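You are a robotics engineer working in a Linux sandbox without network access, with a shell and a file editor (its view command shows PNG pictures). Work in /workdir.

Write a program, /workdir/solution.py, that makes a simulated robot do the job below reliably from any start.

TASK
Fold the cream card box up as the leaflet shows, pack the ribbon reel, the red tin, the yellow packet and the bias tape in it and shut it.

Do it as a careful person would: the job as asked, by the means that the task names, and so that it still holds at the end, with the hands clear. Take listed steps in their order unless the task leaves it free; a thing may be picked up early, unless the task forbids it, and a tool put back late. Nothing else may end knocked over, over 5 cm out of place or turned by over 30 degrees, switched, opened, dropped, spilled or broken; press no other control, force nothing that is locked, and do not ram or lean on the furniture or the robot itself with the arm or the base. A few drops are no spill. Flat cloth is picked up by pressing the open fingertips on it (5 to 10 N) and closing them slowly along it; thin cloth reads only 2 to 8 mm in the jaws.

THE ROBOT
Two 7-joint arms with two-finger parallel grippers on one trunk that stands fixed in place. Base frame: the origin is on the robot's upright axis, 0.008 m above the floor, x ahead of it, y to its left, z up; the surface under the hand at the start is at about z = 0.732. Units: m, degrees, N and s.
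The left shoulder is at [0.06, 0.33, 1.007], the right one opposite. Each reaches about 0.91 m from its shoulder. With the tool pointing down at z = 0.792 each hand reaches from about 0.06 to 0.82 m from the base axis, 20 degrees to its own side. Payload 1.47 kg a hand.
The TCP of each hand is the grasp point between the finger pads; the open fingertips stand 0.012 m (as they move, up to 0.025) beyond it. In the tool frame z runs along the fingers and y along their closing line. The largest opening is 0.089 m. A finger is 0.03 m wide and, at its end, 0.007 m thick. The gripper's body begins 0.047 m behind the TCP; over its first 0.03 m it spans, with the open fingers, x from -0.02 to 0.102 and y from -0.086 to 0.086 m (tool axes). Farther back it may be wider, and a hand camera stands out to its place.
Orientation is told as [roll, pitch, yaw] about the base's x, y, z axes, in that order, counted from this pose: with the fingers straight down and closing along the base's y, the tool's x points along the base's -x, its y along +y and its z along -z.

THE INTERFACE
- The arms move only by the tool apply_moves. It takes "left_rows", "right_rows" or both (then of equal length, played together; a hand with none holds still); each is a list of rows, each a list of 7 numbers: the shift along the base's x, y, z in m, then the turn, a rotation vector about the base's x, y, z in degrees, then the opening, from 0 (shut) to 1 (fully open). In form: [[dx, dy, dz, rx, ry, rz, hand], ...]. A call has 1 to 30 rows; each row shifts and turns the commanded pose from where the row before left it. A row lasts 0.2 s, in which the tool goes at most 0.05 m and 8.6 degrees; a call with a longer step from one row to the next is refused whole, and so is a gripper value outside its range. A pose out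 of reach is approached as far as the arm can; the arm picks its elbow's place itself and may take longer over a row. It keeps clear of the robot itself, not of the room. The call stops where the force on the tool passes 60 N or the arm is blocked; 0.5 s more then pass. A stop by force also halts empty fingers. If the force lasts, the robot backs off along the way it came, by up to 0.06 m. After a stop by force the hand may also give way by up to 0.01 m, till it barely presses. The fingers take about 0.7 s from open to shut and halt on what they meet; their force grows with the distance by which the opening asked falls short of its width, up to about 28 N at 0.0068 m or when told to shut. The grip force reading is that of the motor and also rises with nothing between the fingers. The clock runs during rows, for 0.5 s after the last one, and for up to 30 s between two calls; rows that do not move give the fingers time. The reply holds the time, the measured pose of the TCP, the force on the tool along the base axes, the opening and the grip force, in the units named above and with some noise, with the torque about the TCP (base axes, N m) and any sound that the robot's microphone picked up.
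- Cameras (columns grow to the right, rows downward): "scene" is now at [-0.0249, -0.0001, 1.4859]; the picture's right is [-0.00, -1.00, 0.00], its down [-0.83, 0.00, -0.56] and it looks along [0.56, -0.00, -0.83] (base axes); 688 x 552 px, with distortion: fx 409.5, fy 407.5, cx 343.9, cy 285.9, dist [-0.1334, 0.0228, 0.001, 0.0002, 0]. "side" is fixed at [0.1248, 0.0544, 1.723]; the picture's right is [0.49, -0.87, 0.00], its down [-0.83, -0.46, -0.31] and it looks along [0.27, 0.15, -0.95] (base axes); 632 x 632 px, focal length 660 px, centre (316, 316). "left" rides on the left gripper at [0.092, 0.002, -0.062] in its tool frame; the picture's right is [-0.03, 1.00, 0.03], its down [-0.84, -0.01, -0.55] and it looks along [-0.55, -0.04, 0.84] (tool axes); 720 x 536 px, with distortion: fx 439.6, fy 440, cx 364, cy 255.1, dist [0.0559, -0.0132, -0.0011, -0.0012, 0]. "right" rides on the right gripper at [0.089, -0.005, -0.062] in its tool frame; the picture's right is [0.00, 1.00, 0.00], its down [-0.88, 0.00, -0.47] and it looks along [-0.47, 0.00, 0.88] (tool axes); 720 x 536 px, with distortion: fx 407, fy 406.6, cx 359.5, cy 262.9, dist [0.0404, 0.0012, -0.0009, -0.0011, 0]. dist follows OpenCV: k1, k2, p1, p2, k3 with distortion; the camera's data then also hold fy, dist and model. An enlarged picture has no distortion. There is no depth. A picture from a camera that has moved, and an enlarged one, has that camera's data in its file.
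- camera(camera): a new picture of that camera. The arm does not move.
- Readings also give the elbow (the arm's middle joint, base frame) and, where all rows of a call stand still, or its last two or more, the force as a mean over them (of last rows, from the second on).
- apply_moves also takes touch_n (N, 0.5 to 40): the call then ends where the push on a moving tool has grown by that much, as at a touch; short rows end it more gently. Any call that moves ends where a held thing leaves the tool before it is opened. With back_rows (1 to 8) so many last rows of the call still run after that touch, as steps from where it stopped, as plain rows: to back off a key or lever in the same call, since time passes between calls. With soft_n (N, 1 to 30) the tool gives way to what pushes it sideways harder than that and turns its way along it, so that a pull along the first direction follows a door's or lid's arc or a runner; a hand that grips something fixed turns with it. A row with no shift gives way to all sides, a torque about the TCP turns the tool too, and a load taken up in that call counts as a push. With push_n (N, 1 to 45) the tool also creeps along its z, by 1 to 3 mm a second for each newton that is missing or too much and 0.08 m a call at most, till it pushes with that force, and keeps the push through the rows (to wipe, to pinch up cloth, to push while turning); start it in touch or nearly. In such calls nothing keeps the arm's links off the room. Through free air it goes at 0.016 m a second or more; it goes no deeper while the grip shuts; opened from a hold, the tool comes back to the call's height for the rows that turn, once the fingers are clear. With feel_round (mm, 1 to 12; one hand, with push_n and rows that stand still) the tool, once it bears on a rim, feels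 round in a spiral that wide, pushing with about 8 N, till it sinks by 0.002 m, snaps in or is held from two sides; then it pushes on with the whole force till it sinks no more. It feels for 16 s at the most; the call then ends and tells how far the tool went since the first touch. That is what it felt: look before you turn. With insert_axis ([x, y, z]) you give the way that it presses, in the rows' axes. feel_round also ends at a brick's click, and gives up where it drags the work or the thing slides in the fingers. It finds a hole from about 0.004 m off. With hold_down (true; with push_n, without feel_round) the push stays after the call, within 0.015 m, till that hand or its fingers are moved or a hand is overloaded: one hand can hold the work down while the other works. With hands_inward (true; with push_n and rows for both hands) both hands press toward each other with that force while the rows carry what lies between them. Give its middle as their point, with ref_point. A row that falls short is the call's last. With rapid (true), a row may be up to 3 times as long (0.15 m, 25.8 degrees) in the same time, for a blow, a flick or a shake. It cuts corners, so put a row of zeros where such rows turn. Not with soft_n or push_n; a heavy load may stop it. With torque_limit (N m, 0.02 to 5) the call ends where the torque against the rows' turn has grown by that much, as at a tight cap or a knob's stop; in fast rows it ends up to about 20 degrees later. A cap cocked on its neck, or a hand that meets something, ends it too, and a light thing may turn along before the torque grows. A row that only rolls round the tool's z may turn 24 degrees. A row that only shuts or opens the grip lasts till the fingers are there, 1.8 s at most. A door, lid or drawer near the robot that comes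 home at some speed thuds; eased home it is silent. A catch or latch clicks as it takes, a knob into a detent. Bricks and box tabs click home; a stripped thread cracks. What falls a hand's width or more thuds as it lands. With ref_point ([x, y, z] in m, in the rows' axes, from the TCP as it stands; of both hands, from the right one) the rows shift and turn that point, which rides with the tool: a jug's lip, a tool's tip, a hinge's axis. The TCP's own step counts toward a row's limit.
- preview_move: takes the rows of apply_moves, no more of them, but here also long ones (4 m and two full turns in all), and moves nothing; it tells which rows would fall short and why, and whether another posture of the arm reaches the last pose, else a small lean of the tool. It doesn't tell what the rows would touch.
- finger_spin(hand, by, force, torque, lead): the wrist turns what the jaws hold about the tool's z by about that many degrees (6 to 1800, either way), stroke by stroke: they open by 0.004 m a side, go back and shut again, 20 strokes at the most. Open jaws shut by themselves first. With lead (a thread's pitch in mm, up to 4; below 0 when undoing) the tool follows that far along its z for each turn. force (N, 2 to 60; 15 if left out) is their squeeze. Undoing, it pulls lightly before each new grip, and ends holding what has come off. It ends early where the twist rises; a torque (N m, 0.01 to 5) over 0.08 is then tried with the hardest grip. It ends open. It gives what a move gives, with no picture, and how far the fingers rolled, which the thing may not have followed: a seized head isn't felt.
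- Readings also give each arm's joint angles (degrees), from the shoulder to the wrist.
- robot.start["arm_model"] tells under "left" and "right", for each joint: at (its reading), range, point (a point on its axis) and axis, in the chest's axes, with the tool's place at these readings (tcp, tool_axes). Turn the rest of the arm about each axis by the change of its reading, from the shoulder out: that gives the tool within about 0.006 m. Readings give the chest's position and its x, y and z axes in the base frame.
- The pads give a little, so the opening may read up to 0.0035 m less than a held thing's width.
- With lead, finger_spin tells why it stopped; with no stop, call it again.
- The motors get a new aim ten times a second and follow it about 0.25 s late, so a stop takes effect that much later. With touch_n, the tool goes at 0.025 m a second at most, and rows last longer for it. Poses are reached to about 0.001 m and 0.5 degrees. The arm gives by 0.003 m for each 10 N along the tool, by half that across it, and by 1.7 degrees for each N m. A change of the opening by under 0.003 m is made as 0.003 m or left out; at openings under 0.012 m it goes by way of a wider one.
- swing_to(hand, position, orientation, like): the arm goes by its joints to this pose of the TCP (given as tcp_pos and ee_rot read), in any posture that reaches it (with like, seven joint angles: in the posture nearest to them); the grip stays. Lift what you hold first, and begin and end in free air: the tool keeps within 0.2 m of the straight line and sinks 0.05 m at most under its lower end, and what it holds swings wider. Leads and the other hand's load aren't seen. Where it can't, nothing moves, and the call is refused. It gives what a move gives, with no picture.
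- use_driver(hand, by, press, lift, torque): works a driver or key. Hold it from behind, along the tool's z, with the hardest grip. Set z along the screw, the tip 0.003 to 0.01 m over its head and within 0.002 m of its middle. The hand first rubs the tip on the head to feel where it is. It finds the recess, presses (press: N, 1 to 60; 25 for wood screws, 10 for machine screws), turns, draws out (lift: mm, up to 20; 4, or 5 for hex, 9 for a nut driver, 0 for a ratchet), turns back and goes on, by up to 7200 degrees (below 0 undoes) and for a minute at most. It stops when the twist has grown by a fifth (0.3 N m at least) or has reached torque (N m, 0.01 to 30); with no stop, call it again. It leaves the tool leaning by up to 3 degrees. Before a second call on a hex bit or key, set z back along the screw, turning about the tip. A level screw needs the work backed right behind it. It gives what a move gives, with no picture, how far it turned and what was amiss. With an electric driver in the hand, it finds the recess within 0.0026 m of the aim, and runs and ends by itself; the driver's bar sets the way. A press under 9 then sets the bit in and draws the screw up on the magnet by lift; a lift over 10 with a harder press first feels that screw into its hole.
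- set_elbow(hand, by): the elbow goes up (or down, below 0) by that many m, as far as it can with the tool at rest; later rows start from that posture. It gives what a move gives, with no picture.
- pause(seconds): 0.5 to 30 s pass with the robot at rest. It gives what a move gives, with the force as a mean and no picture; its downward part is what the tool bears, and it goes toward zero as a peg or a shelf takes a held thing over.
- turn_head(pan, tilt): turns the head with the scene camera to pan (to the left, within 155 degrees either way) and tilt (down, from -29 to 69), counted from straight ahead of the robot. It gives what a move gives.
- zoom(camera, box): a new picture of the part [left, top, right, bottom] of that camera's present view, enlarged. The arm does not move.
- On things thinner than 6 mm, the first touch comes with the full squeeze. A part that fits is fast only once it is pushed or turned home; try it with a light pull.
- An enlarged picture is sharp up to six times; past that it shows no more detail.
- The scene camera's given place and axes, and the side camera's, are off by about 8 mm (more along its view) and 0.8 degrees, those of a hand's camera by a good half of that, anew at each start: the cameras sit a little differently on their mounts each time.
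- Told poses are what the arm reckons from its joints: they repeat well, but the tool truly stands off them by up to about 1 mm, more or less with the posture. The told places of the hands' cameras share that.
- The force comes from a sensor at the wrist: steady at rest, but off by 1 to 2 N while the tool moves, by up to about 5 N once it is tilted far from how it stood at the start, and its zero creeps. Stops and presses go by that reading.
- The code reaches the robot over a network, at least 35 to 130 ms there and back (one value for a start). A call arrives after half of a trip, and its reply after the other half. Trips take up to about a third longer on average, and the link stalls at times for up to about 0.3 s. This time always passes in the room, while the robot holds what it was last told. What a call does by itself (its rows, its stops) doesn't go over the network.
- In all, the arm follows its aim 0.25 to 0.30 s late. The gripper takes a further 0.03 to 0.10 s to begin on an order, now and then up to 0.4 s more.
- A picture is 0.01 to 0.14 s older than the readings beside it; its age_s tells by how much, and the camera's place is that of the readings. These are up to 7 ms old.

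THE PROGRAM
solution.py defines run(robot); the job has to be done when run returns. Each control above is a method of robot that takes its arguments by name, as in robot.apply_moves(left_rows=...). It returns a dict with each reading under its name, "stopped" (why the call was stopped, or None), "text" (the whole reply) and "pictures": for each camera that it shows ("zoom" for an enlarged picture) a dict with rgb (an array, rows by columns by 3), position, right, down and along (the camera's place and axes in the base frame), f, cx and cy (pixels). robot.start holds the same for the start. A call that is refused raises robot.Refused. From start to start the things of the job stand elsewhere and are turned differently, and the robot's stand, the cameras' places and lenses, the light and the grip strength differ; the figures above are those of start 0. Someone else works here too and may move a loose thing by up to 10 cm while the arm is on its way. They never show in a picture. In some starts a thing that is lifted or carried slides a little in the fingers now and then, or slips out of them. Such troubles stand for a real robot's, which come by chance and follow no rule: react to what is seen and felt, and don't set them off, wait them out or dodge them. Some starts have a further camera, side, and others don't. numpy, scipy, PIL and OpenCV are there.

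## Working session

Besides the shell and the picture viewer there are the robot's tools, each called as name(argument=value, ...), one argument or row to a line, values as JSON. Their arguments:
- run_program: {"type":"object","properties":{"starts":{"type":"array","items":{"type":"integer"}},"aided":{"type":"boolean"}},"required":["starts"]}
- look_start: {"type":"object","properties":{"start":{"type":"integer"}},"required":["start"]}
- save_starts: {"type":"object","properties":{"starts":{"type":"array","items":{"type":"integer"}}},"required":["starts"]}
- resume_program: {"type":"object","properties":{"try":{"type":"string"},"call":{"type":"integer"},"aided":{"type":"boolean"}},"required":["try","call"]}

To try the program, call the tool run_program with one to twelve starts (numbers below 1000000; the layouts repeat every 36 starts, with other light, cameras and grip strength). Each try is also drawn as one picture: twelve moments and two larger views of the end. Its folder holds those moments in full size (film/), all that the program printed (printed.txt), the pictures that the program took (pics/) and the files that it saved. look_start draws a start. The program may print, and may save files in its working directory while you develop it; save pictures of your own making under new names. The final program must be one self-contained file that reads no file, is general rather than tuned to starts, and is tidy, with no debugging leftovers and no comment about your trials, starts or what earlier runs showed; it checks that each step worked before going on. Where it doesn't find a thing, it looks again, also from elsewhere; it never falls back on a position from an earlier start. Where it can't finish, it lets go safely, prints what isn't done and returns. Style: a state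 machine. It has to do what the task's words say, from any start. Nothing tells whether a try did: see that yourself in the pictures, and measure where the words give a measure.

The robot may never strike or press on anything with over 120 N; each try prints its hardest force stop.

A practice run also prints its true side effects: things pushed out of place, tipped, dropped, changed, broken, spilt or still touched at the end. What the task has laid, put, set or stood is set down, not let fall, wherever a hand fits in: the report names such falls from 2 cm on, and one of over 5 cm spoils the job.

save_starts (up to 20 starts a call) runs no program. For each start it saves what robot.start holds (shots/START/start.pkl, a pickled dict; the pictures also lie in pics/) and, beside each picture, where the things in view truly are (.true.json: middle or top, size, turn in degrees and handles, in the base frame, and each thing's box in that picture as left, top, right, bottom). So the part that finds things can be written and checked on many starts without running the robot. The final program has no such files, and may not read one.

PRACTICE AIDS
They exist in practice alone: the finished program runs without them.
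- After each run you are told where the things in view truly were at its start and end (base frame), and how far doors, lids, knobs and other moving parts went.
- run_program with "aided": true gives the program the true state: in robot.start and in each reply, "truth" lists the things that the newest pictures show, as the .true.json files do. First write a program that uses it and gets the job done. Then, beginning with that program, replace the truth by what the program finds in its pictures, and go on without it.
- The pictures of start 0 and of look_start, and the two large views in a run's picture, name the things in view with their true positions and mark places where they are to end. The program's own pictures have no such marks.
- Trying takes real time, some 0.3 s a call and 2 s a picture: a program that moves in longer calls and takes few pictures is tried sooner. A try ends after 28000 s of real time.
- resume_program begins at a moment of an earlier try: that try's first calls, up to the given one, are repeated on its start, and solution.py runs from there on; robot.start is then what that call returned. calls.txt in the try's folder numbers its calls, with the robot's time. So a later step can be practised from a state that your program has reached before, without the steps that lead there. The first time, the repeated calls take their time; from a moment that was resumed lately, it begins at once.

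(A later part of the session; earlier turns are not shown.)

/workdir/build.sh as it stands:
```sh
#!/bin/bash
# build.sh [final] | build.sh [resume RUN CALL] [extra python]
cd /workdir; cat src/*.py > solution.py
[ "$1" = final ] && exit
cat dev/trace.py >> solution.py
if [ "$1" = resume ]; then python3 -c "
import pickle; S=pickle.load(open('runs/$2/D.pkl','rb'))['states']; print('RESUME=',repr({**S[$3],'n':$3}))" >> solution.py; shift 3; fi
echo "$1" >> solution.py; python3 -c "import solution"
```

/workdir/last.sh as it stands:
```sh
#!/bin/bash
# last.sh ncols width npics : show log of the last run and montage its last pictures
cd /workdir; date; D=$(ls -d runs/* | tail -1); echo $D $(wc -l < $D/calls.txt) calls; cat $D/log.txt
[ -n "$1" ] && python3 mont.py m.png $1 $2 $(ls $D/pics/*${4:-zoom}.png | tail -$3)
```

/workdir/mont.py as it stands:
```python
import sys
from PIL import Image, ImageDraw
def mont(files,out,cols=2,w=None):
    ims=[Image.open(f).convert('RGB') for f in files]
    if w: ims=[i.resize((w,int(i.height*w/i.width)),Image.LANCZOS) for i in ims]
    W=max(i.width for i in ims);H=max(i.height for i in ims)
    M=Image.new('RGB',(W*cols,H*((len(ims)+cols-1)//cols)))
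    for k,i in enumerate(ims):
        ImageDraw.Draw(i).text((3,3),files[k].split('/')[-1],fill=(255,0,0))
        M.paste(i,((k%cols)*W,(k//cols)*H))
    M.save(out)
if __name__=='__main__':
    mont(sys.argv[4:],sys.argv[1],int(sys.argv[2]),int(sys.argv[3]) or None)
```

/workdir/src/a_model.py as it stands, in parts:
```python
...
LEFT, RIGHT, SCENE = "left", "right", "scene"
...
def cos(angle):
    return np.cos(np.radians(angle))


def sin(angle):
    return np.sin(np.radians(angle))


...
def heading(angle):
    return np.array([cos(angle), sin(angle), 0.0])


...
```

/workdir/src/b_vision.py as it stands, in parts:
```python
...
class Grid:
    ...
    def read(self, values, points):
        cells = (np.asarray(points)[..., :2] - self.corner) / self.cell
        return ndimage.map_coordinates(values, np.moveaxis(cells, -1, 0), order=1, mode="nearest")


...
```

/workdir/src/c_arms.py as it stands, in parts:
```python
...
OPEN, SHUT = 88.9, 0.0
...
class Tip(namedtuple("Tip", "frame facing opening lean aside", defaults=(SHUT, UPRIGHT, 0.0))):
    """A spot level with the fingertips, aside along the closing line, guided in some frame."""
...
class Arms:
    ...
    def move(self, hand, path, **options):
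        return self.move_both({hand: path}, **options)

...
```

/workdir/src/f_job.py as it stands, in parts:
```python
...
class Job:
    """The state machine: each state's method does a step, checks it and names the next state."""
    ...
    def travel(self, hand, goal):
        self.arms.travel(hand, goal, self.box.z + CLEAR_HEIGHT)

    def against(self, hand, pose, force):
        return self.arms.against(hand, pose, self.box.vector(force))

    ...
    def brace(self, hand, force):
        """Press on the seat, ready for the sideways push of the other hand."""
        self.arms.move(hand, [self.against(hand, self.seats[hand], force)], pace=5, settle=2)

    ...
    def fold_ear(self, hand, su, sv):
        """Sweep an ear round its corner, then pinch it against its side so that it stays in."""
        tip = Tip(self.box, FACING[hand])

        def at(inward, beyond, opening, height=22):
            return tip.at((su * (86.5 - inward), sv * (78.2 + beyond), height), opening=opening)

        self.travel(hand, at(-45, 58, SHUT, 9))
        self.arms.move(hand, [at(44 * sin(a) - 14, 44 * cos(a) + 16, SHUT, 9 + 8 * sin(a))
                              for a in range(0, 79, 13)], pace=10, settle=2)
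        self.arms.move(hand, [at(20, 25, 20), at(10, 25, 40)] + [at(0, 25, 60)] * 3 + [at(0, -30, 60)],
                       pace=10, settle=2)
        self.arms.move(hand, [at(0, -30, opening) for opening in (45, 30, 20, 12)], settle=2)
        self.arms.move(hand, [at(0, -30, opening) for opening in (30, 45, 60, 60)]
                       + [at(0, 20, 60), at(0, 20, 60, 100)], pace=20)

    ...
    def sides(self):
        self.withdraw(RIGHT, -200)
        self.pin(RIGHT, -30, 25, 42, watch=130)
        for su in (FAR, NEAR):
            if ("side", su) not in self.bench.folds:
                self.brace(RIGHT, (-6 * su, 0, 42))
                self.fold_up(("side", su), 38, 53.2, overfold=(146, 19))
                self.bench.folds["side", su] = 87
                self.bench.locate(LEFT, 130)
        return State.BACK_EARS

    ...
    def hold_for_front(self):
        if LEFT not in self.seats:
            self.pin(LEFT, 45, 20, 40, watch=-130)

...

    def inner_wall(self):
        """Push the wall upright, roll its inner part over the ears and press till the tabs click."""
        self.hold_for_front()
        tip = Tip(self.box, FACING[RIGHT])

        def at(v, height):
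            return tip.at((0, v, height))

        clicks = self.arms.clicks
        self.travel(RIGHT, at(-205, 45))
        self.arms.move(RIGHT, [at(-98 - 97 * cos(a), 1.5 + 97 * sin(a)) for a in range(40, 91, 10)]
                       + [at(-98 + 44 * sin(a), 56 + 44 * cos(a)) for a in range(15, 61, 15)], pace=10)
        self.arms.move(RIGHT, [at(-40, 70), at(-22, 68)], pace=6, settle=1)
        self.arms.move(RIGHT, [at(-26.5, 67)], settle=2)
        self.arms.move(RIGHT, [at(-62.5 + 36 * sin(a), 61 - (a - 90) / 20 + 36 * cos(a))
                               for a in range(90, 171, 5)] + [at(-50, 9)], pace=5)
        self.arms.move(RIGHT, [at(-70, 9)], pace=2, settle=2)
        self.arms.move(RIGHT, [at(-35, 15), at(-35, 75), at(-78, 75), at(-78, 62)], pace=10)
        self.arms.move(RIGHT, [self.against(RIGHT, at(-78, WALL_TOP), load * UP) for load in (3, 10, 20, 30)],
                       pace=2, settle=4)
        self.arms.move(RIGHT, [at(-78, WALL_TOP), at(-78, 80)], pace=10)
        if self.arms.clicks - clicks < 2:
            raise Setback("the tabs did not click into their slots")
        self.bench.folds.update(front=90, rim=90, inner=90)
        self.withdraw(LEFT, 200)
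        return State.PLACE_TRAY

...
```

run_program(
  starts=[12],
  aided=true,
)

```text
start 12: the program ran to its end; ended at 511 s after 217 calls; force stops 0; side effects: none; picture: runs/055_start12/film.png
truly, at the start (base frame, m): cream card box middle [0.416, 0.115, 0.733], turned -1.0 degrees; ribbon reel middle [0.551, -0.164, 0.741], turned -68.0 degrees; cream card box inside top [0.416, 0.117, 0.734], turned -1.0 degrees; red tin middle [0.431, -0.237, 0.74], turned -45.0 degrees; yellow packet middle [0.578, -0.232, 0.74], turned -11.0 degrees; bias tape middle [0.377, -0.128, 0.74], turned 127.0 degrees; cream card box left side middle [0.303, 0.118, 0.733], turned to -0.0 degrees (shut 90.0, open 0.0); cream card box front wall middle [0.414, 0.007, 0.733], turned to -0.0 degrees (shut 90.0, open 0.0); cream card box left front ear middle [0.301, 0.01, 0.733], turned to -0.0 degrees (shut 90.0, open 0.0); cream card box wall top middle [0.413, -0.023, 0.733], turned to -0.0 degrees (shut 90.0, open 0.0); cream card box back wall middle [0.418, 0.224, 0.733], turned to -0.0 degrees (shut 90.0, open 0.0); cream card box left back ear middle [0.305, 0.225, 0.733], turned to 0.0 degrees (shut 90.0, open 0.0); cream card box right side middle [0.529, 0.113, 0.733], turned to -0.0 degrees (shut 90.0, open 0.0); cream card box inner wall middle [0.413, -0.052, 0.733], turned to -0.0 degrees (shut 90.0, open 0.0); cream card box right front ear middle [0.527, 0.006, 0.733], turned to -0.0 degrees (shut 90.0, open 0.0); cream card box right back ear middle [0.531, 0.221, 0.733], turned to 0.0 degrees (shut 90.0, open 0.0)
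truly, at the end (base frame, m): cream card box middle [0.425, 0.114, 0.733], turned -3.0 degrees; ribbon reel middle [0.551, -0.164, 0.741], turned -68.0 degrees; cream card box inside top [0.425, 0.115, 0.734], turned -3.0 degrees; red tin middle [0.431, -0.237, 0.74], turned -45.0 degrees; yellow packet middle [0.578, -0.232, 0.74], turned -11.0 degrees; bias tape middle [0.369, -0.169, 0.74], turned 117.0 degrees; cream card box inner wall middle [0.42, 0.003, 0.795], turned to 57.7 degrees (shut 90.0, open 0.0); cream card box wall top middle [0.419, -0.01, 0.77], turned to 24.3 degrees (shut 90.0, open 0.0); cream card box right front ear middle [0.479, 0.032, 0.76], turned to 88.4 degrees (shut 90.0, open 0.0); cream card box left front ear middle [0.363, 0.038, 0.76], turned to 88.4 degrees (shut 90.0, open 0.0); cream card box left back ear middle [0.37, 0.193, 0.76], turned to 92.3 degrees (shut 90.0, open 0.0); cream card box right back ear middle [0.487, 0.187, 0.76], turned to 93.9 degrees (shut 90.0, open 0.0); cream card box front wall middle [0.42, 0.012, 0.75], turned to 40.0 degrees (shut 90.0, open 0.0); cream card box back wall middle [0.43, 0.222, 0.733], turned to -0.0 degrees (shut 90.0, open 0.0); cream card box left side middle [0.337, 0.118, 0.759], turned to 87.5 degrees (shut 90.0, open 0.0); cream card box right side middle [0.512, 0.109, 0.759], turned to 87.7 degrees (shut 90.0, open 0.0)
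truly, parts that move: cream card box left side turns from 90 (shut) to 0 (open) degrees: -0 at the start, -0 to 146.8 on the way, 87.5 at the end; cream card box front wall turns from 90 (shut) to 0 (open) degrees: -0 at the start, -0 to 90.9 on the way, 40 at the end; cream card box left front ear turns from 90 (shut) to 0 (open) degrees: -0 at the start, -27.9 to 172 on the way, 88.4 at the end; cream card box wall top turns from 90 (shut) to 0 (open) degrees: -0 at the start, -0 to 57.6 on the way, 24.3 at the end; cream card box back wall turns from 90 (shut) to 0 (open) degrees: -0 at the start, -0 to 0.3 on the way, -0 at the end; cream card box left back ear turns from 90 (shut) to 0 (open) degrees: 0 at the start, -27.9 to 172 on the way, 92.3 at the end; cream card box right side turns from 90 (shut) to 0 (open) degrees: -0 at the start, -0 to 153.4 on the way, 87.7 at the end; cream card box inner wall turns from 90 (shut) to 0 (open) degrees: -0 at the start, -0 to 121.6 on the way, 57.7 at the end
```

```bash
cd /workdir && ./last.sh | cut -c1-170 | head -190
```

```text
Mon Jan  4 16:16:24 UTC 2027
runs/055_start12 217 calls
== survey call 0 t 0.0
1 stand_aside:617 swing_to box(-104.0,15.0,-1.0,0.0)
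2 stand_aside:617 swing_to
3 overview:765 camera
4 close_up:749 zoom box(6.0,-5.0,-1.0,0.0)
5 travel:608  r(-29.3,-150.7,198.2) w88.7 F(-0.3,-0.4,0.3)
6 view_from:760 camera
7 travel:608  l(-30.3,149.8,198.0) w88.7 F(-0.3,0.0,-0.3)
8 view_from:760 camera
9 travel:608  l(-30.1,130.3,198.0) w88.7 F(0.0,0.0,0.0)
10 view_from:760 camera
  # sight_box 408.3,118.0,732.0,-0.9 n338 share 1.00 doubt 0.7 err(7.7,-2.9,-0.1)
  # sight_box 419.8,112.5,732.0,-1.2 n218 share 0.89 doubt 0.4 err(-3.9,2.4,0.2)
  # sight_box 421.6,120.1,732.0,-1.4 n111 share 0.62 doubt 1.0 err(-5.5,-5.2,0.4)
  # sight_box 406.5,118.9,732.0,-1.5 n118 share 0.47 doubt 0.8 err(9.6,-3.6,0.5)
  # calibrate 416.48,115.97,736.03,-1.16,0.37
11 travel:608  l(-29.9,49.4,106.2) w0.0 F(-0.1,-0.0,-0.1) box(-0.5,-1.0,0.2,0.0)
12 travel:612  l(-30.7,49.8,25.0) w0.0 F(-0.0,0.3,-0.1)
13 feel_height:791  l(-30.0,50.3,-1.7) w0.0 F(-0.4,-0.0,0.0) box(0.5,-1.0,0.2,0.0) !touch
14 rise:603  l(-30.9,50.1,100.3) w0.0 F(-0.4,-0.0,-0.2)
  # calibrate 416.46,115.98,731.35,-1.16,0.38
  # calibrate 416.46,115.99,731.35,-1.16,0.38
== place_blank call 14 t 32.9
  # choose_place 416,116,731,-1
  # choose_place 440,40,731,5
15 stand_aside:617 swing_to
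16 travel:608  r(-33.5,-243.9,118.1) w88.7 F(-0.1,-0.2,-0.1)
17 travel:612  r(-34.1,-244.0,108.3) w88.7 F(0.0,-0.2,0.1)
18 view_from:760 camera
  # items  tape(-34,-246|65x33 e1)
19 travel:608  r(-32.3,-246.1,109.1) w56.7 F(0.2,-0.2,0.1)
20 travel:612  r(-33.9,-245.2,66.3) w56.7 F(0.0,-0.2,0.3)
21 pick:1252 camera
  # items  tape(-34,-246|64x32 e1)
22 pick:1257  r(-34.7,-246.2,31.5) w56.7 F(-0.1,-0.0,-0.1)
23 pick:1258  r(-33.9,-245.9,6.7) w56.7 F(0.2,0.3,0.5)
24 pick:1260  r(-34.4,-245.9,4.0) w33.2 F(0.3,-0.3,0.5)
25 carry:1274  r(-40.6,-287.4,36.3) w33.2 F(0.2,0.0,0.1)
26 set_down:1284  r(-40.5,-287.0,4.0) w33.2 F(-0.1,0.2,0.0) !touch
27 set_down:1286  r(-41.4,-286.7,4.8) w42.5 F(0.1,-0.0,0.1)
28 set_down:1287  r(-41.2,-286.8,75.1) w42.5 F(0.1,-0.5,0.4)
== sides call 28 t 53.7
29 travel:608  r(-0.1,-199.6,130.5) w0.0 F(0.2,-0.1,0.1)
30 travel:608  l(0.2,129.2,178.2) w88.7 F(-0.5,0.3,0.1)
31 view_from:760 camera
  # sight_box 416.7,115.7,731.3,-1.2 n151 share 0.61 doubt 0.5 err(0.3,-0.7,0.2)
32 travel:608  r(-0.2,-29.9,107.2) w0.0 F(-0.1,-0.3,0.1)
33 travel:612  r(-0.1,-30.0,12.9) w0.0 F(0.7,-0.3,0.3)
34 brace:958  r(-1.5,-30.7,9.0) w0.0 F(-6.5,-3.7,43.0)
35 travel:608  l(-0.9,128.9,178.2) w88.7 F(-0.3,-0.0,0.0)
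36 view_from:760 camera
  # sight_box 416.7,115.2,731.3,-1.2 n135 share 0.55 doubt 0.5 err(0.4,-0.1,0.2)
37 brace:958  r(-1.3,-30.2,9.0) w0.0 F(-10.3,-2.9,43.1)
38 travel:608  l(100.8,36.8,118.2) w88.7 F(0.0,-0.2,-0.3)
39 travel:612  l(101.1,37.3,8.2) w88.7 F(-0.1,-0.1,0.0)
40 pry:990  l(94.1,37.0,1.6) w89.3 F(15.4,-0.2,0.8) box(-0.6,-0.2,0.2,0.0)
41 pry:998  l(76.0,37.6,40.7) w89.3 F(11.7,2.0,7.2) Sr=48
42 pry:999  l(100.1,36.9,19.7) w88.7 F(-0.1,-0.1,-0.3) Sr=20
43 fold_up:1019  l(40.7,37.1,46.1) w88.7 F(3.4,-0.8,-0.7) Sr=92
44 fold_up:1027  l(8.3,36.7,27.6) w89.3 F(8.9,0.2,13.8) Sr=146 EFr=-26 EBr=-26
45 fold_up:1030 pause l(5.8,36.9,24.5) w89.3 F(9.4,0.4,8.0) r(-1.4,-29.7,9.0) w0.0 F(-10.3,-2.5,42.8) Sr=153 EFr=-54 EBr=-53 box(-0.6,-0.2,1.2,0.0)
46 fold_up:1031  l(59.6,37.6,43.6) w88.7 F(0.0,-0.2,-0.2) Sr=90 EFr=-26 EBr=-26
47 travel:608  l(-0.5,129.1,178.3) w88.7 F(-0.1,-0.1,-0.3)
48 view_from:760 camera
  # sight_box 416.3,115.9,731.3,-0.6 n153 share 0.64 doubt 0.6 err(-0.3,-0.9,0.6)
49 brace:958  r(-1.2,-30.5,9.0) w0.0 F(-1.2,-2.6,42.4)
50 travel:608  l(-101.1,37.7,118.1) w88.7 F(0.1,-0.1,0.0)
51 travel:612  l(-101.2,37.2,7.4) w88.7 F(0.0,-0.2,0.1) box(-0.3,0.1,-0.4,0.0)
52 pry:990  l(-93.1,37.6,2.4) w89.3 F(-11.1,1.0,0.1) box(0.7,-0.9,-0.4,0.0)
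53 pry:998  l(-76.2,37.9,39.4) w89.3 F(-11.0,1.2,5.3) Sl=46 box(1.7,-0.9,-0.4,0.0)
54 pry:999  l(-101.1,36.9,20.3) w88.7 F(0.0,-0.2,-0.1) Sl=18
55 fold_up:1019  l(-40.5,36.9,44.6) w88.7 F(-3.5,-1.4,-1.9) Sl=91
56 fold_up:1027  l(-8.3,37.5,28.0) w89.3 F(-8.0,0.7,13.3) Sl=145 EFl=-23 EBl=-23
57 fold_up:1030 pause l(-7.6,37.3,27.7) w89.3 F(-6.4,0.5,10.3) r(0.2,-30.7,8.9) w0.0 F(2.0,-1.2,40.4) EFl=-28 EBl=-28
58 fold_up:1031  l(-59.9,38.0,43.5) w88.7 F(0.3,0.2,-0.3) Sl=87 EFl=-13 EBl=-13
59 travel:608  l(-0.7,129.8,178.4) w88.7 F(0.1,0.0,-0.3)
60 view_from:760 camera
  # sight_box 417.9,115.6,731.3,-1.5 n115 share 0.50 doubt 0.8 err(0.1,-0.6,0.5)
== back_ears call 60 t 130.3
61 travel:608  l(130.7,135.9,106.8) w0.0 F(-0.2,-0.1,-0.1) box(0.1,-0.6,0.5,0.0)
62 travel:612  l(130.8,135.9,10.0) w0.0 F(0.1,-0.4,-0.2)
63 fold_ear:1043  l(55.9,102.7,18.3) w0.0 F(0.3,0.6,-0.7) Sr=88 EBr=78
64 fold_ear:1045  l(85.7,47.4,23.7) w60.1 F(-0.4,-0.1,-0.1) Sr=83 EBr=145
65 fold_ear:1047  l(85.3,47.9,23.6) w9.9 F(-1.7,0.4,-0.1) Sr=87 EBr=172
66 fold_ear:1048  l(85.3,96.9,101.5) w60.1 F(-0.3,-0.1,0.0) Sr=85 EBr=94
67 travel:608  l(-1.0,129.5,179.1) w88.7 F(0.2,-0.4,0.0)
68 travel:612  l(-0.3,129.3,178.4) w88.7 F(0.1,-0.2,-0.3)
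69 view_from:760 camera
  # sight_box 418.3,116.0,731.3,-1.4 n104 share 0.44 doubt 0.9 err(-0.3,-1.0,0.4)
70 travel:608  l(-130.7,135.1,105.6) w0.0 F(-0.2,0.1,-0.4)
71 travel:612  l(-130.8,135.5,9.1) w0.0 F(0.4,0.0,-0.3)
72 fold_ear:1043  l(-57.0,102.9,17.4) w0.0 F(0.2,0.4,-0.2) EBl=77
73 fold_ear:1045  l(-85.4,48.1,22.5) w60.1 F(0.6,-0.1,-0.1) Sl=81 EBl=144
74 fold_ear:1047  l(-85.7,47.8,22.8) w10.9 F(1.3,-0.1,-0.5) Sl=87 EBl=172
75 fold_ear:1048  l(-86.3,98.0,100.8) w59.5 F(0.2,-0.3,-0.3) Sl=84 EBl=92
76 travel:608  l(0.8,130.4,178.7) w88.3 F(0.8,-0.3,-0.3)
77 view_from:760 camera
  # sight_box 417.8,115.9,731.3,-1.4 n95 share 0.40 doubt 0.9 err(0.2,0.1,0.4)
78 unload:962  r(-1.0,-30.3,9.3) w0.0 F(-0.5,-0.5,2.6)
79 travel:608  r(-0.6,-199.9,130.4) w0.0 F(-0.4,0.2,0.5)
== front_ears call 79 t 179.6
80 travel:608  r(-0.6,-129.4,178.3) w88.7 F(-0.1,-0.1,0.2)
81 view_from:760 camera
  # sight_box 418.9,116.0,731.3,-1.4 n107 share 0.55 doubt 0.5 err(-0.9,-0.0,0.4)
82 travel:608  l(0.6,43.8,107.7) w0.0 F(0.0,0.0,-0.5) box(-0.9,-0.0,0.4,0.0)
83 travel:612  l(0.6,44.0,13.4) w0.0 F(0.3,-0.2,-0.4)
84 brace:958  l(-1.0,44.3,7.1) w0.0 F(-2.1,1.1,36.2) box(-0.9,-1.0,0.4,0.0)
85 travel:608  r(-0.7,-130.5,178.6) w88.7 F(-0.1,-0.2,0.2)
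86 view_from:760 camera
  # sight_box 418.9,116.0,731.3,-1.4 n107 share 0.55 doubt 0.5 err(-0.8,-1.0,0.4)
87 travel:608  r(130.3,-135.8,106.1) w0.0 F(-0.5,0.2,0.4)
88 travel:612  r(131.1,-136.5,10.1) w0.0 F(-0.5,-0.2,0.5)
89 fold_ear:1043  r(56.3,-103.5,17.6) w0.0 F(0.1,-0.8,0.0) Sr=89 EFr=78
90 fold_ear:1045  r(85.1,-47.8,22.7) w60.1 F(-0.7,-0.2,0.5) Sr=84 EFr=145
91 fold_ear:1047  r(85.1,-48.1,23.3) w10.9 F(-0.2,0.2,0.2) Sr=87 EFr=172
92 fold_ear:1048  r(85.7,-98.1,101.2) w59.5 F(-0.1,-0.1,0.2) EFr=91
93 travel:608  r(-1.3,-129.8,178.4) w88.7 F(0.2,0.0,0.0)
94 view_from:760 camera
  # sight_box 418.8,115.9,731.3,-1.4 n134 share 0.68 doubt 0.4 err(-0.7,-0.9,0.4)
95 travel:608  r(-132.4,-135.2,107.0) w0.0 F(0.0,-0.4,0.3)
96 travel:612  r(-130.3,-137.0,7.7) w0.0 F(-0.7,-0.2,0.1)
97 fold_ear:1043  r(-57.3,-104.1,16.5) w0.0 F(-0.2,-1.0,0.1) Sl=88 EFl=76
98 fold_ear:1045  r(-85.9,-48.7,21.8) w60.1 F(0.1,-0.4,0.3) Sl=83 EFl=145
99 fold_ear:1047  r(-85.3,-48.5,22.0) w11.2 F(1.0,0.6,0.1) Sl=86 EFl=172 box(-0.7,-0.9,-0.6,0.0)
100 fold_ear:1048  r(-86.4,-98.8,99.6) w60.1 F(0.0,-0.5,0.0) Sl=83 EFl=92
101 travel:608  r(0.4,-130.5,177.8) w88.7 F(0.1,-0.1,-0.3)
102 view_from:760 camera
  # sight_box 419.2,115.8,731.3,-1.6 n156 share 0.78 doubt 0.4 err(-1.2,-0.8,-0.4)
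== front_wall call 102 t 228.7
103 brace:958  l(-0.8,44.3,7.1) w0.0 F(-1.0,4.3,37.7)
104 travel:608  r(0.8,-153.6,117.8) w88.7 F(-0.1,-0.2,0.0)
105 travel:612  r(0.9,-154.2,6.8) w88.7 F(-0.5,-0.2,0.1)
106 pry:990  r(0.8,-148.5,2.0) w89.3 F(1.0,-14.0,3.1)
107 pry:998  r(0.9,-124.0,47.1) w89.3 F(-0.3,-8.2,6.3) T=16 I=42
108 pry:999  r(0.8,-153.5,22.1) w88.7 F(-0.8,-0.2,0.1) T=3 I=16
109 front_wall:1110  r(0.9,-54.7,91.8) w88.7 F(0.4,-2.0,2.0) F=62 T=13 I=33
110 front_wall:1111  r(0.7,-137.9,59.4) w88.7 F(-0.3,-0.4,0.1) F=27 T=4 I=17
== inner_wall call 110 t 249.2
111 travel:608  r(0.4,-205.0,105.4) w0.0 F(-0.4,-0.3,0.1)
112 travel:612  r(-0.0,-205.0,43.7) w0.0 F(-0.3,-0.6,0.1)
113 inner_wall:1125  r(0.9,-59.8,78.4) w0.0 F(-0.4,-2.8,2.9) EFr=94 F=91 T=22 I=42
114 inner_wall:1127  r(0.2,-22.0,68.1) w0.0 F(-0.3,-1.7,2.5) EFr=100 EFl=95 T=38 I=44
115 inner_wall:1128  r(-0.0,-24.8,67.9) w0.0 F(0.9,0.6,2.8) EFr=91 EFl=92 F=88 I=47
116 inner_wall:1129  r(-0.3,-45.6,10.3) w0.0 F(-0.1,4.6,2.3) Sl=87 EFr=90 EFl=90 T=49 I=112 box(-1.1,-1.8,-0.4,0.0)
117 inner_wall:1131  r(-2.5,-61.9,7.7) w0.0 F(1.3,11.1,-3.6) F=91 T=58 I=122 box(-1.1,-2.8,-0.4,0.0)
118 inner_wall:1132  r(-0.2,-77.9,61.5) w0.0 F(-0.2,-0.2,0.1) F=41 T=26 I=64
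119 inner_wall:1133  r(-5.4,-83.2,39.6) w0.0 F(-0.1,0.0,0.2) I=62
120 inner_wall:1135  r(-0.8,-77.1,78.9) w0.0 F(-0.4,-0.0,-0.3)
Setback in rolling the inner wall into its slots: the tabs did not click into their slots.
121 unload:962  l(0.5,45.1,8.1) w0.0 F(0.3,-0.5,0.2) box(-0.2,-0.8,-0.4,0.0)
122 let_go:932  l(0.9,64.8,198.2) w0.0 F(0.4,-0.3,-0.9)
123 let_go:932  r(-1.0,-96.4,195.4) w0.0 F(-0.2,0.1,-0.1)
124 stand_aside:617 swing_to
125 stand_aside:617 swing_to
126 overview:765 camera
  # sight_box 420.0,117.2,731.3,-2.0 n282 share 0.72 doubt 1.2 err(-0.9,-2.2,-0.0)
== inner_wall call 126 t 293.8
127 travel:608  r(-0.7,-131.2,177.4) w88.7 F(-0.4,-0.3,0.0) box(-0.9,-2.2,-0.0,0.0)
128 view_from:760 camera
  # sight_box 419.5,116.3,731.3,-1.9 n98 share 0.50 doubt 1.9 err(-0.5,-1.3,-0.1)
129 travel:608  l(-0.4,43.8,107.0) w0.0 F(0.5,-0.3,-1.0) box(-0.5,-1.3,-0.1,0.0)
130 travel:612  l(0.3,44.2,12.1) w0.0 F(0.3,-0.3,-0.6)
131 brace:958  l(-1.7,43.9,7.0) w0.0 F(-3.5,2.2,39.6)
132 travel:608  r(0.1,-131.4,178.0) w88.7 F(-0.1,-0.1,0.2)
133 view_from:760 camera
  # sight_box 419.7,115.5,731.3,-1.9 n96 share 0.49 doubt 1.9 err(-0.6,-0.5,-0.1)
134 travel:608  r(0.1,-207.0,105.2) w0.0 F(-0.2,-0.3,0.4)
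135 travel:612  r(-0.6,-203.5,44.6) w0.0 F(0.1,0.1,0.1)
136 inner_wall:1125  r(-0.1,-58.7,77.8) w0.0 F(-0.2,0.1,0.1)
137 inner_wall:1127  r(0.8,-20.7,68.2) w0.0 F(0.0,0.0,0.0)
138 inner_wall:1128  r(0.7,-25.1,67.5) w0.0 F(-0.3,-0.3,-0.1)
139 inner_wall:1129  r(1.3,-48.2,9.3) w0.0 F(-0.5,0.1,0.1)
140 inner_wall:1131  r(0.1,-68.7,9.4) w0.0 F(-0.2,-0.0,0.1) F=38 I=60
141 inner_wall:1132  r(0.3,-76.7,61.8) w0.0 F(-0.6,-0.3,-0.1) F=40
142 inner_wall:1133  r(-4.3,-82.2,41.1) w0.0 F(-0.2,-0.0,0.0)
143 inner_wall:1135  r(1.0,-76.9,80.3) w0.0 F(0.1,-0.4,0.1)
Setback in rolling the inner wall into its slots: the tabs did not click into their slots.
144 unload:962  l(0.1,45.2,7.8) w0.0 F(-0.1,-0.7,0.8)
145 let_go:932  l(0.2,64.7,197.6) w0.0 F(0.3,0.0,-1.1)
146 let_go:932  r(0.2,-96.3,195.6) w0.0 F(-0.3,-0.0,0.1)
147 stand_aside:617 swing_to
148 stand_aside:617 swing_to
149 overview:765 camera
  # sight_box 421.4,117.3,731.3,-2.2 n284 share 0.72 doubt 1.2 err(-1.4,-2.3,0.2)
== inner_wall call 149 t 349.1
150 travel:608  r(1.0,-129.6,179.0) w88.7 F(-0.4,-0.3,0.5) box(-1.4,-2.3,0.2,0.0)
151 travel:612  r(-0.2,-129.5,177.9) w88.7 F(-0.1,-0.2,0.4)
152 view_from:760 camera
```

```bash
cd /workdir
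python3 - <<'E'
s=open('/workdir/src/f_job.py').read()
a=s.index('    def inner_wall'); b=s.index('        if self.arms.clicks - clicks')
s=s[:a]+'''    def inner_wall(self):
        """Push the wall upright, roll its inner part over the ears and press till the tabs click.

        The open hand is canted: its low finger does the rolling and keeps the
        wall in, while its high finger comes down on the rim.
        """
        self.hold_for_front()
        low_finger = Tip(self.box, -81, OPEN, 25 * heading(9), -48)

        def at(v, height, push=0, press=0):
            return self.against(RIGHT, low_finger.at((25, v, height)), (0, push, press))

        clicks = self.arms.clicks
        self.travel(RIGHT, at(-205, 45))
        self.arms.move(RIGHT, [at(-98 - 97 * cos(a), 2.5 + 97 * sin(a)) for a in range(40, 91, 10)]
                       + [at(-98 + 44 * sin(a), 57 + 44 * cos(a)) for a in range(15, 61, 15)], pace=10)
        self.arms.move(RIGHT, [at(-40, 71), at(-22, 69)], pace=6, settle=1)
        self.arms.move(RIGHT, [at(-26.5, 68)], settle=2)
        self.arms.move(RIGHT, [at(-62.5 + 36 * sin(a), 62 + 35 * cos(a)) for a in range(90, 166, 5)], pace=5)
        self.arms.move(RIGHT, [at(-59, 26, 10)], pace=2, settle=2)
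        self.arms.move(RIGHT, [at(-59, 21, 10, 5), at(-59, 16, 10, 15)], pace=2, settle=2)
        self.arms.move(RIGHT, [at(-59, 15, 10, 30)], pace=2, settle=6)
        self.arms.move(RIGHT, [at(-56, 15, 0, 30), at(-56, 18), at(-56, 40)], pace=5)
'''+s[b:]
s=s.replace("overfold=(146, 19)","overfold=(146, 17)").replace("at(-45, 58, SHUT, 9)","at(-52, 55, SHUT, 9)")
open('/workdir/src/f_job.py','w').write(s)
E
./build.sh resume 055_start12 110
```

```text
(no output)
```

resume_program(
  try="055_start12",
  call=110,
  aided=true,
)

```text
start 12: the program ran to its end; ended at 498 s after 109 calls; force stops 0; side effects: none; picture: runs/056_start12/film.png
truly, at the start (base frame, m): cream card box middle [0.416, 0.115, 0.733], turned -1.0 degrees; ribbon reel middle [0.551, -0.164, 0.741], turned -68.0 degrees; cream card box inside top [0.416, 0.117, 0.734], turned -1.0 degrees; red tin middle [0.431, -0.237, 0.74], turned -45.0 degrees; yellow packet middle [0.578, -0.232, 0.74], turned -11.0 degrees; bias tape middle [0.377, -0.128, 0.74], turned 127.0 degrees; cream card box left side middle [0.303, 0.118, 0.733], turned to -0.0 degrees (shut 90.0, open 0.0); cream card box front wall middle [0.414, 0.007, 0.733], turned to -0.0 degrees (shut 90.0, open 0.0); cream card box left front ear middle [0.301, 0.01, 0.733], turned to -0.0 degrees (shut 90.0, open 0.0); cream card box wall top middle [0.413, -0.023, 0.733], turned to -0.0 degrees (shut 90.0, open 0.0); cream card box back wall middle [0.418, 0.224, 0.733], turned to -0.0 degrees (shut 90.0, open 0.0); cream card box left back ear middle [0.305, 0.225, 0.733], turned to 0.0 degrees (shut 90.0, open 0.0); cream card box right side middle [0.529, 0.113, 0.733], turned to -0.0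 degrees (shut 90.0, open 0.0); cream card box inner wall middle [0.413, -0.052, 0.733], turned to -0.0 degrees (shut 90.0, open 0.0); cream card box right front ear middle [0.527, 0.006, 0.733], turned to -0.0 degrees (shut 90.0, open 0.0); cream card box right back ear middle [0.531, 0.221, 0.733], turned to 0.0 degrees (shut 90.0, open 0.0)
truly, at the end (base frame, m): cream card box middle [0.422, 0.101, 0.733], turned -5.0 degrees; ribbon reel middle [0.551, -0.164, 0.741], turned -68.0 degrees; cream card box inside top [0.422, 0.103, 0.734], turned -5.0 degrees; red tin middle [0.431, -0.237, 0.74], turned -45.0 degrees; yellow packet middle [0.578, -0.232, 0.74], turned -11.0 degrees; bias tape middle [0.369, -0.169, 0.74], turned 117.0 degrees; cream card box inner wall middle [0.414, -0.005, 0.789], turned to 68.1 degrees (shut 90.0, open 0.0); cream card box wall top middle [0.412, -0.023, 0.768], turned to 32.7 degrees (shut 90.0, open 0.0); cream card box left front ear middle [0.358, 0.029, 0.76], turned to 92.1 degrees (shut 90.0, open 0.0); cream card box left back ear middle [0.37, 0.183, 0.76], turned to 92.3 degrees (shut 90.0, open 0.0); cream card box right back ear middle [0.485, 0.173, 0.759], turned to 93.9 degrees (shut 90.0, open 0.0); cream card box front wall middle [0.414, -0.001, 0.749], turned to 37.5 degrees (shut 90.0, open 0.0); cream card box right front ear middle [0.472, 0.017, 0.759], turned to 87.2 degrees (shut 90.0, open 0.0); cream card box back wall middle [0.431, 0.209, 0.733], turned to 0.0 degrees (shut 90.0, open 0.0); cream card box left side middle [0.335, 0.108, 0.759], turned to 87.5 degrees (shut 90.0, open 0.0); cream card box right side middle [0.508, 0.094, 0.759], turned to 90.9 degrees (shut 90.0, open 0.0)
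truly, parts that move: cream card box left side turns from 90 (shut) to 0 (open) degrees: -0 at the start, -0 to 146.8 on the way, 87.5 at the end; cream card box front wall turns from 90 (shut) to 0 (open) degrees: -0 at the start, -0 to 90.9 on the way, 37.5 at the end; cream card box left front ear turns from 90 (shut) to 0 (open) degrees: -0 at the start, -27.9 to 172 on the way, 92.1 at the end; cream card box wall top turns from 90 (shut) to 0 (open) degrees: -0 at the start, -0 to 64.6 on the way, 32.7 at the end; cream card box back wall turns from 90 (shut) to 0 (open) degrees: -0 at the start, -0 to 0.2 on the way, 0 at the end; cream card box left back ear turns from 90 (shut) to 0 (open) degrees: 0 at the start, -27.9 to 172 on the way, 92.3 at the end; cream card box right side turns from 90 (shut) to 0 (open) degrees: -0 at the start, -0 to 153.4 on the way, 90.9 at the end; cream card box inner wall turns from 90 (shut) to 0 (open) degrees: -0 at the start, -0 to 131.6 on the way, 68.1 at the end
```

```bash
cd /workdir && ./last.sh | grep -vE "^[0-9]+ (travel|view_from|stand_aside|rise):[0-9]+ [^=!b]*$" | cut -c1-170 | head -120
```

```text
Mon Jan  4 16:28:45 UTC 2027
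runs/056_start12 219 calls
== inner_wall call 110 t 249.2
111 travel:608  r(-17.3,-211.8,118.8) w88.7 F(0.2,-0.1,0.4) Sr=86 Sl=83 EFr=91 EFl=92 EBr=94 EBl=92 F=27 T=4 I=17
113 inner_wall:1129  r(-16.6,-66.8,100.1) w89.3 F(1.2,-2.8,2.6) EFr=95 F=91 T=20 I=41
114 inner_wall:1131  r(-17.3,-28.2,90.0) w89.6 F(0.1,-1.0,2.6) EFr=101 EFl=96 T=30 I=44
115 inner_wall:1132  r(-17.4,-31.1,90.2) w89.6 F(0.7,0.8,3.3) EFr=91 EFl=92 F=89 I=46
116 inner_wall:1133  r(-17.6,-49.7,55.1) w88.0 F(2.5,12.0,8.5) Sl=86 EFl=89 F=84 T=22 I=100 box(-1.1,-1.8,-0.4,0.0)
117 inner_wall:1134  r(-19.8,-65.3,46.1) w88.7 F(-2.4,10.0,3.2) Sr=90 Sl=90 F=90 T=29 I=132 box(-1.1,-4.8,-0.4,0.0)
118 inner_wall:1135  r(-18.0,-65.0,40.3) w90.5 F(-1.7,9.7,22.5) T=38 I=128
119 inner_wall:1136  r(-17.7,-64.7,39.3) w90.5 F(-0.2,12.9,34.3) T=43 I=125
120 inner_wall:1137  r(-18.7,-62.8,38.0) w88.7 F(0.3,-0.1,3.6) F=89 T=65 I=99 box(-1.0,-7.8,-1.4,0.0) !!stopped in row 5 (right hand): the held thing left the tool; the c
121 take_stop:589  l(-0.1,40.0,7.2) w0.0 F(-0.6,-2.5,39.8)
122 inner_wall:1137  r(-17.7,-63.2,59.4) w88.7 F(0.6,1.5,0.8) F=87 T=49 I=95
Setback in rolling the inner wall into its slots: the tabs did not click into their slots.
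123 unload:962  l(0.5,44.2,7.9) w0.0 F(0.2,-2.4,2.8)
124 let_go:932  l(1.1,65.6,197.1) w0.0 F(0.5,-0.3,-1.0) I=93 box(-0.9,-9.8,-2.4,0.0)
125 let_go:932  r(-17.9,-83.2,207.4) w88.7 F(-0.3,0.1,0.3) Sl=88 F=52 T=38 I=74 box(-0.8,-13.8,-2.4,0.0)
128 overview:765 camera
  # sight_box 418.8,104.4,731.3,-3.8 n271 share 0.69 doubt 1.2 err(-0.6,-2.4,-0.2)
== inner_wall call 128 t 293.1
129 travel:608  r(1.1,-128.9,178.3) w88.7 F(-0.3,0.3,0.1) box(-0.6,-2.4,-0.2,0.0)
  # sight_box 417.5,102.8,731.3,-3.9 n103 share 0.52 doubt 1.8 err(0.6,-0.8,-0.1)
132 travel:608  l(0.5,44.6,106.7) w0.0 F(0.3,-0.2,-0.7) box(0.6,-0.8,-0.1,0.0)
134 brace:958  l(-0.8,45.0,7.2) w0.0 F(-3.8,2.0,39.2)
  # sight_box 417.7,103.4,731.3,-4.0 n96 share 0.49 doubt 1.8 err(0.4,-1.4,-0.0)
139 inner_wall:1129  r(-18.9,-66.9,98.8) w88.7 F(0.1,0.0,0.2)
140 inner_wall:1131  r(-19.0,-29.3,89.6) w88.7 F(-0.3,-0.2,0.1)
141 inner_wall:1132  r(-18.7,-33.9,88.8) w88.7 F(-0.0,0.2,-0.1)
142 inner_wall:1133  r(-18.9,-60.1,48.2) w88.7 F(-0.0,0.1,-0.1) F=50
143 inner_wall:1134  r(-17.4,-70.9,45.2) w88.7 F(-0.8,0.4,0.8) EFr=89 F=39 I=79
144 inner_wall:1135  r(-17.5,-71.9,35.6) w89.3 F(0.7,0.2,14.5) Sl=90 F=34 T=40 I=87
145 inner_wall:1136  r(-20.5,-72.1,34.9) w89.6 F(0.2,-2.2,28.6) EFl=92
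146 inner_wall:1137  r(-18.6,-62.7,60.5) w88.7 F(-0.2,-0.0,0.5) Sl=88 EFr=91 F=41 T=38 I=74
Setback in rolling the inner wall into its slots: the tabs did not click into their slots.
147 unload:962  l(0.4,44.2,7.7) w0.0 F(-1.3,0.3,3.4)
148 let_go:932  l(0.1,64.9,196.7) w0.0 F(0.3,-0.2,-0.9)
149 let_go:932  r(-18.6,-83.1,209.3) w88.7 F(-0.3,-0.0,-0.4)
152 overview:765 camera
  # sight_box 419.9,103.7,731.3,-4.1 n277 share 0.71 doubt 1.2 err(-0.7,-1.8,0.1)
== inner_wall call 152 t 345.6
153 travel:608  r(0.2,-130.3,178.0) w88.7 F(-0.3,0.3,0.1) box(-0.7,-1.8,0.1,0.0)
  # sight_box 418.5,102.7,731.3,-4.3 n105 share 0.53 doubt 1.8 err(0.5,-0.7,0.3)
155 travel:608  l(-0.3,45.8,106.9) w0.0 F(-0.1,-0.0,-1.0) box(0.5,-0.7,0.3,0.0)
157 brace:958  l(-2.2,45.5,6.9) w0.0 F(-3.7,2.0,39.0)
  # sight_box 418.3,102.7,731.3,-4.4 n103 share 0.53 doubt 1.8 err(0.8,-0.7,0.4)
162 inner_wall:1129  r(-17.8,-67.5,100.0) w88.7 F(-0.2,0.4,0.3)
163 inner_wall:1131  r(-17.7,-29.2,89.8) w88.7 F(0.1,0.2,0.2)
164 inner_wall:1132  r(-18.5,-33.5,89.2) w88.7 F(-0.2,0.0,-0.1)
165 inner_wall:1133  r(-18.1,-59.8,49.4) w88.7 F(0.0,-0.1,-0.2)
166 inner_wall:1134  r(-17.0,-70.7,45.6) w88.7 F(0.2,0.2,0.8) EFr=89 F=33 I=79
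167 inner_wall:1135  r(-17.8,-71.7,34.2) w89.3 F(1.2,-0.2,10.5) Sr=91 F=30 T=41 I=88
168 inner_wall:1136  r(-18.9,-71.9,33.0) w89.3 F(0.6,-2.2,24.5)
169 inner_wall:1137  r(-17.5,-62.6,61.5) w88.7 F(0.1,-0.3,0.3) EFr=91 F=41 T=38 I=74
Setback in rolling the inner wall into its slots: the tabs did not click into their slots.
170 unload:962  l(-0.5,45.5,7.6) w0.0 F(-1.3,-0.7,3.2) box(1.8,-0.6,0.4,0.0)
171 let_go:932  l(-0.0,65.3,196.2) w0.0 F(0.3,-0.2,-1.1)
172 let_go:932  r(-18.0,-83.2,209.7) w88.7 F(-0.2,-0.2,-0.2)
175 overview:765 camera
  # sight_box 421.0,103.8,731.3,-4.3 n274 share 0.69 doubt 1.3 err(-0.9,-1.8,0.3)
== inner_wall call 175 t 398.5
176 travel:608  r(-0.1,-130.1,178.1) w88.7 F(-0.5,-0.4,0.1) box(-0.9,-1.8,0.3,0.0)
  # sight_box 419.2,102.9,731.3,-4.6 n106 share 0.54 doubt 1.7 err(0.9,-0.9,0.6)
178 travel:608  l(1.5,44.9,107.7) w0.0 F(0.3,-0.4,-1.1) box(0.9,-0.9,0.6,0.0)
180 brace:958  l(-1.9,44.9,6.9) w0.0 F(-4.0,1.7,38.9)
  # sight_box 419.3,102.9,731.3,-4.7 n100 share 0.51 doubt 1.8 err(0.8,-0.8,0.7)
186 inner_wall:1129  r(-17.5,-65.6,99.0) w88.7 F(-0.2,0.2,0.1)
187 inner_wall:1131  r(-17.2,-28.2,88.9) w88.7 F(-0.2,-0.0,0.1)
188 inner_wall:1132  r(-17.5,-32.9,88.2) w88.7 F(-0.2,0.1,-0.0)
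189 inner_wall:1133  r(-17.3,-59.3,48.5) w88.7 F(0.0,0.7,0.2) F=38 box(0.9,-1.8,0.7,0.0)
190 inner_wall:1134  r(-15.4,-69.3,44.8) w88.7 F(-0.8,0.7,0.9) F=27 I=77
191 inner_wall:1135  r(-17.5,-71.9,31.3) w89.9 F(0.9,-0.1,6.3) Sl=92 EFr=88 F=31 T=35 I=70 box(1.9,-1.7,-0.3,0.0)
192 inner_wall:1136  r(-18.8,-71.9,30.2) w89.9 F(-0.0,-2.1,19.7)
193 inner_wall:1137  r(-16.2,-62.4,60.0) w88.7 F(-0.5,0.4,0.2) Sl=88 F=38
Setback in rolling the inner wall into its slots: the tabs did not click into their slots.
194 unload:962  l(-0.1,44.8,7.8) w0.0 F(-1.2,-0.7,2.8)
195 let_go:932  l(0.1,65.6,196.5) w0.0 F(0.1,-0.5,-1.3)
196 let_go:932  r(-16.5,-81.6,208.8) w88.7 F(-0.1,-0.0,0.0)
199 overview:765 camera
  # sight_box 422.6,103.4,731.3,-4.6 n283 share 0.71 doubt 1.2 err(-1.4,-2.5,-0.4)
== inner_wall call 199 t 450.3
200 travel:608  r(1.0,-129.2,178.4) w88.7 F(-0.2,0.3,-0.1) box(-1.4,-2.5,-0.4,0.0)
  # sight_box 421.1,102.4,731.3,-4.8 n105 share 0.53 doubt 1.8 err(0.0,-1.4,-0.2)
202 travel:608  l(0.1,46.4,106.6) w0.0 F(0.1,-0.5,-1.3) box(0.0,-1.4,-0.2,0.0)
204 brace:958  l(-0.8,46.2,7.2) w0.0 F(-2.1,1.2,37.6)
  # sight_box 421.1,102.1,731.3,-4.8 n99 share 0.50 doubt 1.8 err(0.0,-1.1,-0.2)
209 inner_wall:1129  r(-17.2,-66.4,99.8) w88.7 F(-0.3,-0.0,0.3)
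210 inner_wall:1131  r(-17.5,-28.5,89.7) w88.7 F(-0.4,-0.1,0.2)
211 inner_wall:1132  r(-17.3,-33.0,88.9) w88.7 F(-0.0,-0.1,0.3)
212 inner_wall:1133  r(-16.9,-60.4,49.4) w88.7 F(-0.0,0.1,0.6) box(1.0,-1.1,-0.2,0.0)
213 inner_wall:1134  r(-15.9,-70.6,45.5) w88.7 F(-0.2,0.2,0.5) F=33 T=33 I=67
214 inner_wall:1135  r(-16.8,-72.4,31.4) w89.6 F(1.4,0.6,4.8) Sl=92 I=69
215 inner_wall:1136  r(-18.8,-72.4,30.3) w89.9 F(0.3,-0.5,19.0) F=32
216 inner_wall:1137  r(-17.2,-62.2,61.5) w88.7 F(-0.1,0.4,0.2) Sl=88 F=38
Setback in rolling the inner wall into its slots: the tabs did not click into their slots.
217 unload:962  l(0.2,46.3,7.7) w0.0 F(-1.0,-0.5,3.0)
218 let_go:932  l(0.0,66.5,196.9) w0.0 F(0.5,-0.4,-1.4)
219 let_go:932  r(-17.1,-82.4,209.9) w88.7 F(0.1,0.5,0.3)
Not done: rolling the inner wall into its slots, bringing the lid within reach, folding up the lid's wings, folding up the lid's flap, packing the items, shutting the lid
```

```bash
cd /workdir && python3 - <<'E'
s=open('/workdir/src/f_job.py').read()
a=s.index('        low_finger = Tip('); b=s.index('        if self.arms.clicks - clicks')
s=s[:a]+'''        low_finger = Tip(self.box, -81, OPEN, 32 * heading(9), -48)

        def at(v, height, push=0, press=0):
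            return self.against(RIGHT, low_finger.at((8, v, height)), (0, push, press))

        def rolling(angle):
            radius = np.interp(angle, (90, 165), (37, 47))
            return at(-64.5 + radius * sin(angle), 61 + radius * cos(angle) + 3 * sin(angle))

        clicks = self.arms.clicks
        self.travel(RIGHT, at(-205, 45))
        self.arms.move(RIGHT, [at(-98 - 97 * cos(a), 3 + 97 * sin(a)) for a in range(40, 91, 10)]
                       + [at(-98 + 44 * sin(a), 57.5 + 44 * cos(a)) for a in range(15, 61, 15)], pace=10)
        self.arms.move(RIGHT, [at(-40, 71.5), at(-22, 69.5)], pace=6, settle=1)
        self.arms.move(RIGHT, [at(-26.5, 68.5)], settle=2)
        self.brace(LEFT, (0, -7, 40))
        for A in (90,110,130,150):
          self.arms.move(RIGHT, [rolling(a) for a in range(A, A+16, 5)], pace=5, settle=1)
        self.arms.move(RIGHT, [at(-60, 13, 9)], pace=2, settle=2)
        self.arms.move(RIGHT, [at(-60, 10, 9, 10)], pace=2, settle=2)
        self.arms.move(RIGHT, [at(-60, 9, 9, 20)], pace=2, settle=2)
        self.arms.move(RIGHT, [at(-60, 8, 7, 32)], pace=2, settle=6)
        self.arms.move(RIGHT, [at(-60, 8, 0, 32)], pace=2, settle=6)
        self.arms.move(RIGHT, [at(-59, 9), at(-55, 20), at(-50, 70)], pace=5)
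'''+s[b:]
open('/workdir/src/f_job.py','w').write(s)
E
cat >> dev/trace.py <<'E'
def ONCE():
    def r(self,state): raise RuntimeError('no retry')
    Job.recover=r
E
cat > lg.sh <<'E'
#!/bin/bash
# lg.sh [run dir|-] [from regex] [lines]: condensed log
cd /workdir; D=runs/$1; [ -d "$D" -a -n "$1" ] || D=$(ls -d runs/* | tail -1); echo $D
sed -n "/${2:-.}/,\$p" $D/log.txt | grep -vE "^[0-9]+ (travel|view_from|stand_aside|rise|overview):[0-9]+ [^=!b]*$|^    |^  File" | cut -c1-170 | head -${3:-100}
E
chmod +x lg.sh; ./build.sh resume 055_start12 110 "ONCE()"
```

```text
(no output)
```

resume_program(
  try="055_start12",
  call=110,
  aided=true,
)

```text
start 12: the program ran to its end; ended at 594 s after 174 calls; force stops 0; side effects: none; picture: runs/057_start12/film.png
truly, at the start (base frame, m): cream card box middle [0.416, 0.115, 0.733], turned -1.0 degrees; ribbon reel middle [0.551, -0.164, 0.741], turned -68.0 degrees; cream card box inside top [0.416, 0.117, 0.734], turned -1.0 degrees; red tin middle [0.431, -0.237, 0.74], turned -45.0 degrees; yellow packet middle [0.578, -0.232, 0.74], turned -11.0 degrees; bias tape middle [0.377, -0.128, 0.74], turned 127.0 degrees; cream card box left side middle [0.303, 0.118, 0.733], turned to -0.0 degrees (shut 90.0, open 0.0); cream card box front wall middle [0.414, 0.007, 0.733], turned to -0.0 degrees (shut 90.0, open 0.0); cream card box left front ear middle [0.301, 0.01, 0.733], turned to -0.0 degrees (shut 90.0, open 0.0); cream card box wall top middle [0.413, -0.023, 0.733], turned to -0.0 degrees (shut 90.0, open 0.0); cream card box back wall middle [0.418, 0.224, 0.733], turned to -0.0 degrees (shut 90.0, open 0.0); cream card box left back ear middle [0.305, 0.225, 0.733],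 turned to 0.0 degrees (shut 90.0, open 0.0); cream card box right side middle [0.529, 0.113, 0.733], turned to -0.0 degrees (shut 90.0, open 0.0); cream card box inner wall middle [0.413, -0.052, 0.733], turned to -0.0 degrees (shut 90.0, open 0.0); cream card box right front ear middle [0.527, 0.006, 0.733], turned to -0.0 degrees (shut 90.0, open 0.0); cream card box right back ear middle [0.531, 0.221, 0.733], turned to 0.0 degrees (shut 90.0, open 0.0)
truly, at the end (base frame, m): cream card box middle [0.44, 0.043, 0.733], turned 5.0 degrees; ribbon reel middle [0.463, 0.082, 0.744], turned -78.0 degrees; cream card box inside top [0.44, 0.045, 0.734], turned 5.0 degrees; red tin middle [0.411, 0.003, 0.743], turned -55.0 degrees; yellow packet middle [0.48, 0.016, 0.743], turned -85.0 degrees; bias tape middle [0.398, 0.074, 0.743], turned 95.0 degrees; cream card box left back ear middle [0.377, 0.117, 0.759], turned to 89.7 degrees (shut 90.0, open 0.0)
truly, parts that move: cream card box left side turns from 90 (shut) to 0 (open) degrees: -0 at the start, -0 to 89.6 on the way, 89.6 at the end; cream card box front wall turns from 90 (shut) to 0 (open) degrees: -0 at the start, -0 to 91 on the way, 89.6 at the end; cream card box left front ear turns from 90 (shut) to 0 (open) degrees: -0 at the start, -0 to 95.6 on the way, 89.6 at the end; cream card box wall top turns from 90 (shut) to 0 (open) degrees: -0 at the start, -0 to 83.3 on the way, 80.2 at the end; cream card box back wall turns from 90 (shut) to 0 (open) degrees: -0 at the start, -0.1 to 90.6 on the way, 87.1 at the end; cream card box left back ear turns from 90 (shut) to 0 (open) degrees: 0 at the start, 0 to 92.4 on the way, 89.7 at the end; cream card box right side turns from 90 (shut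) to 0 (open) degrees: -0 at the start, -0 to 89 on the way, 88.9 at the end; cream card box inner wall turns from 90 (shut) to 0 (open) degrees: -0 at the start, -0 to 129.9 on the way, 98.9 at the end
```

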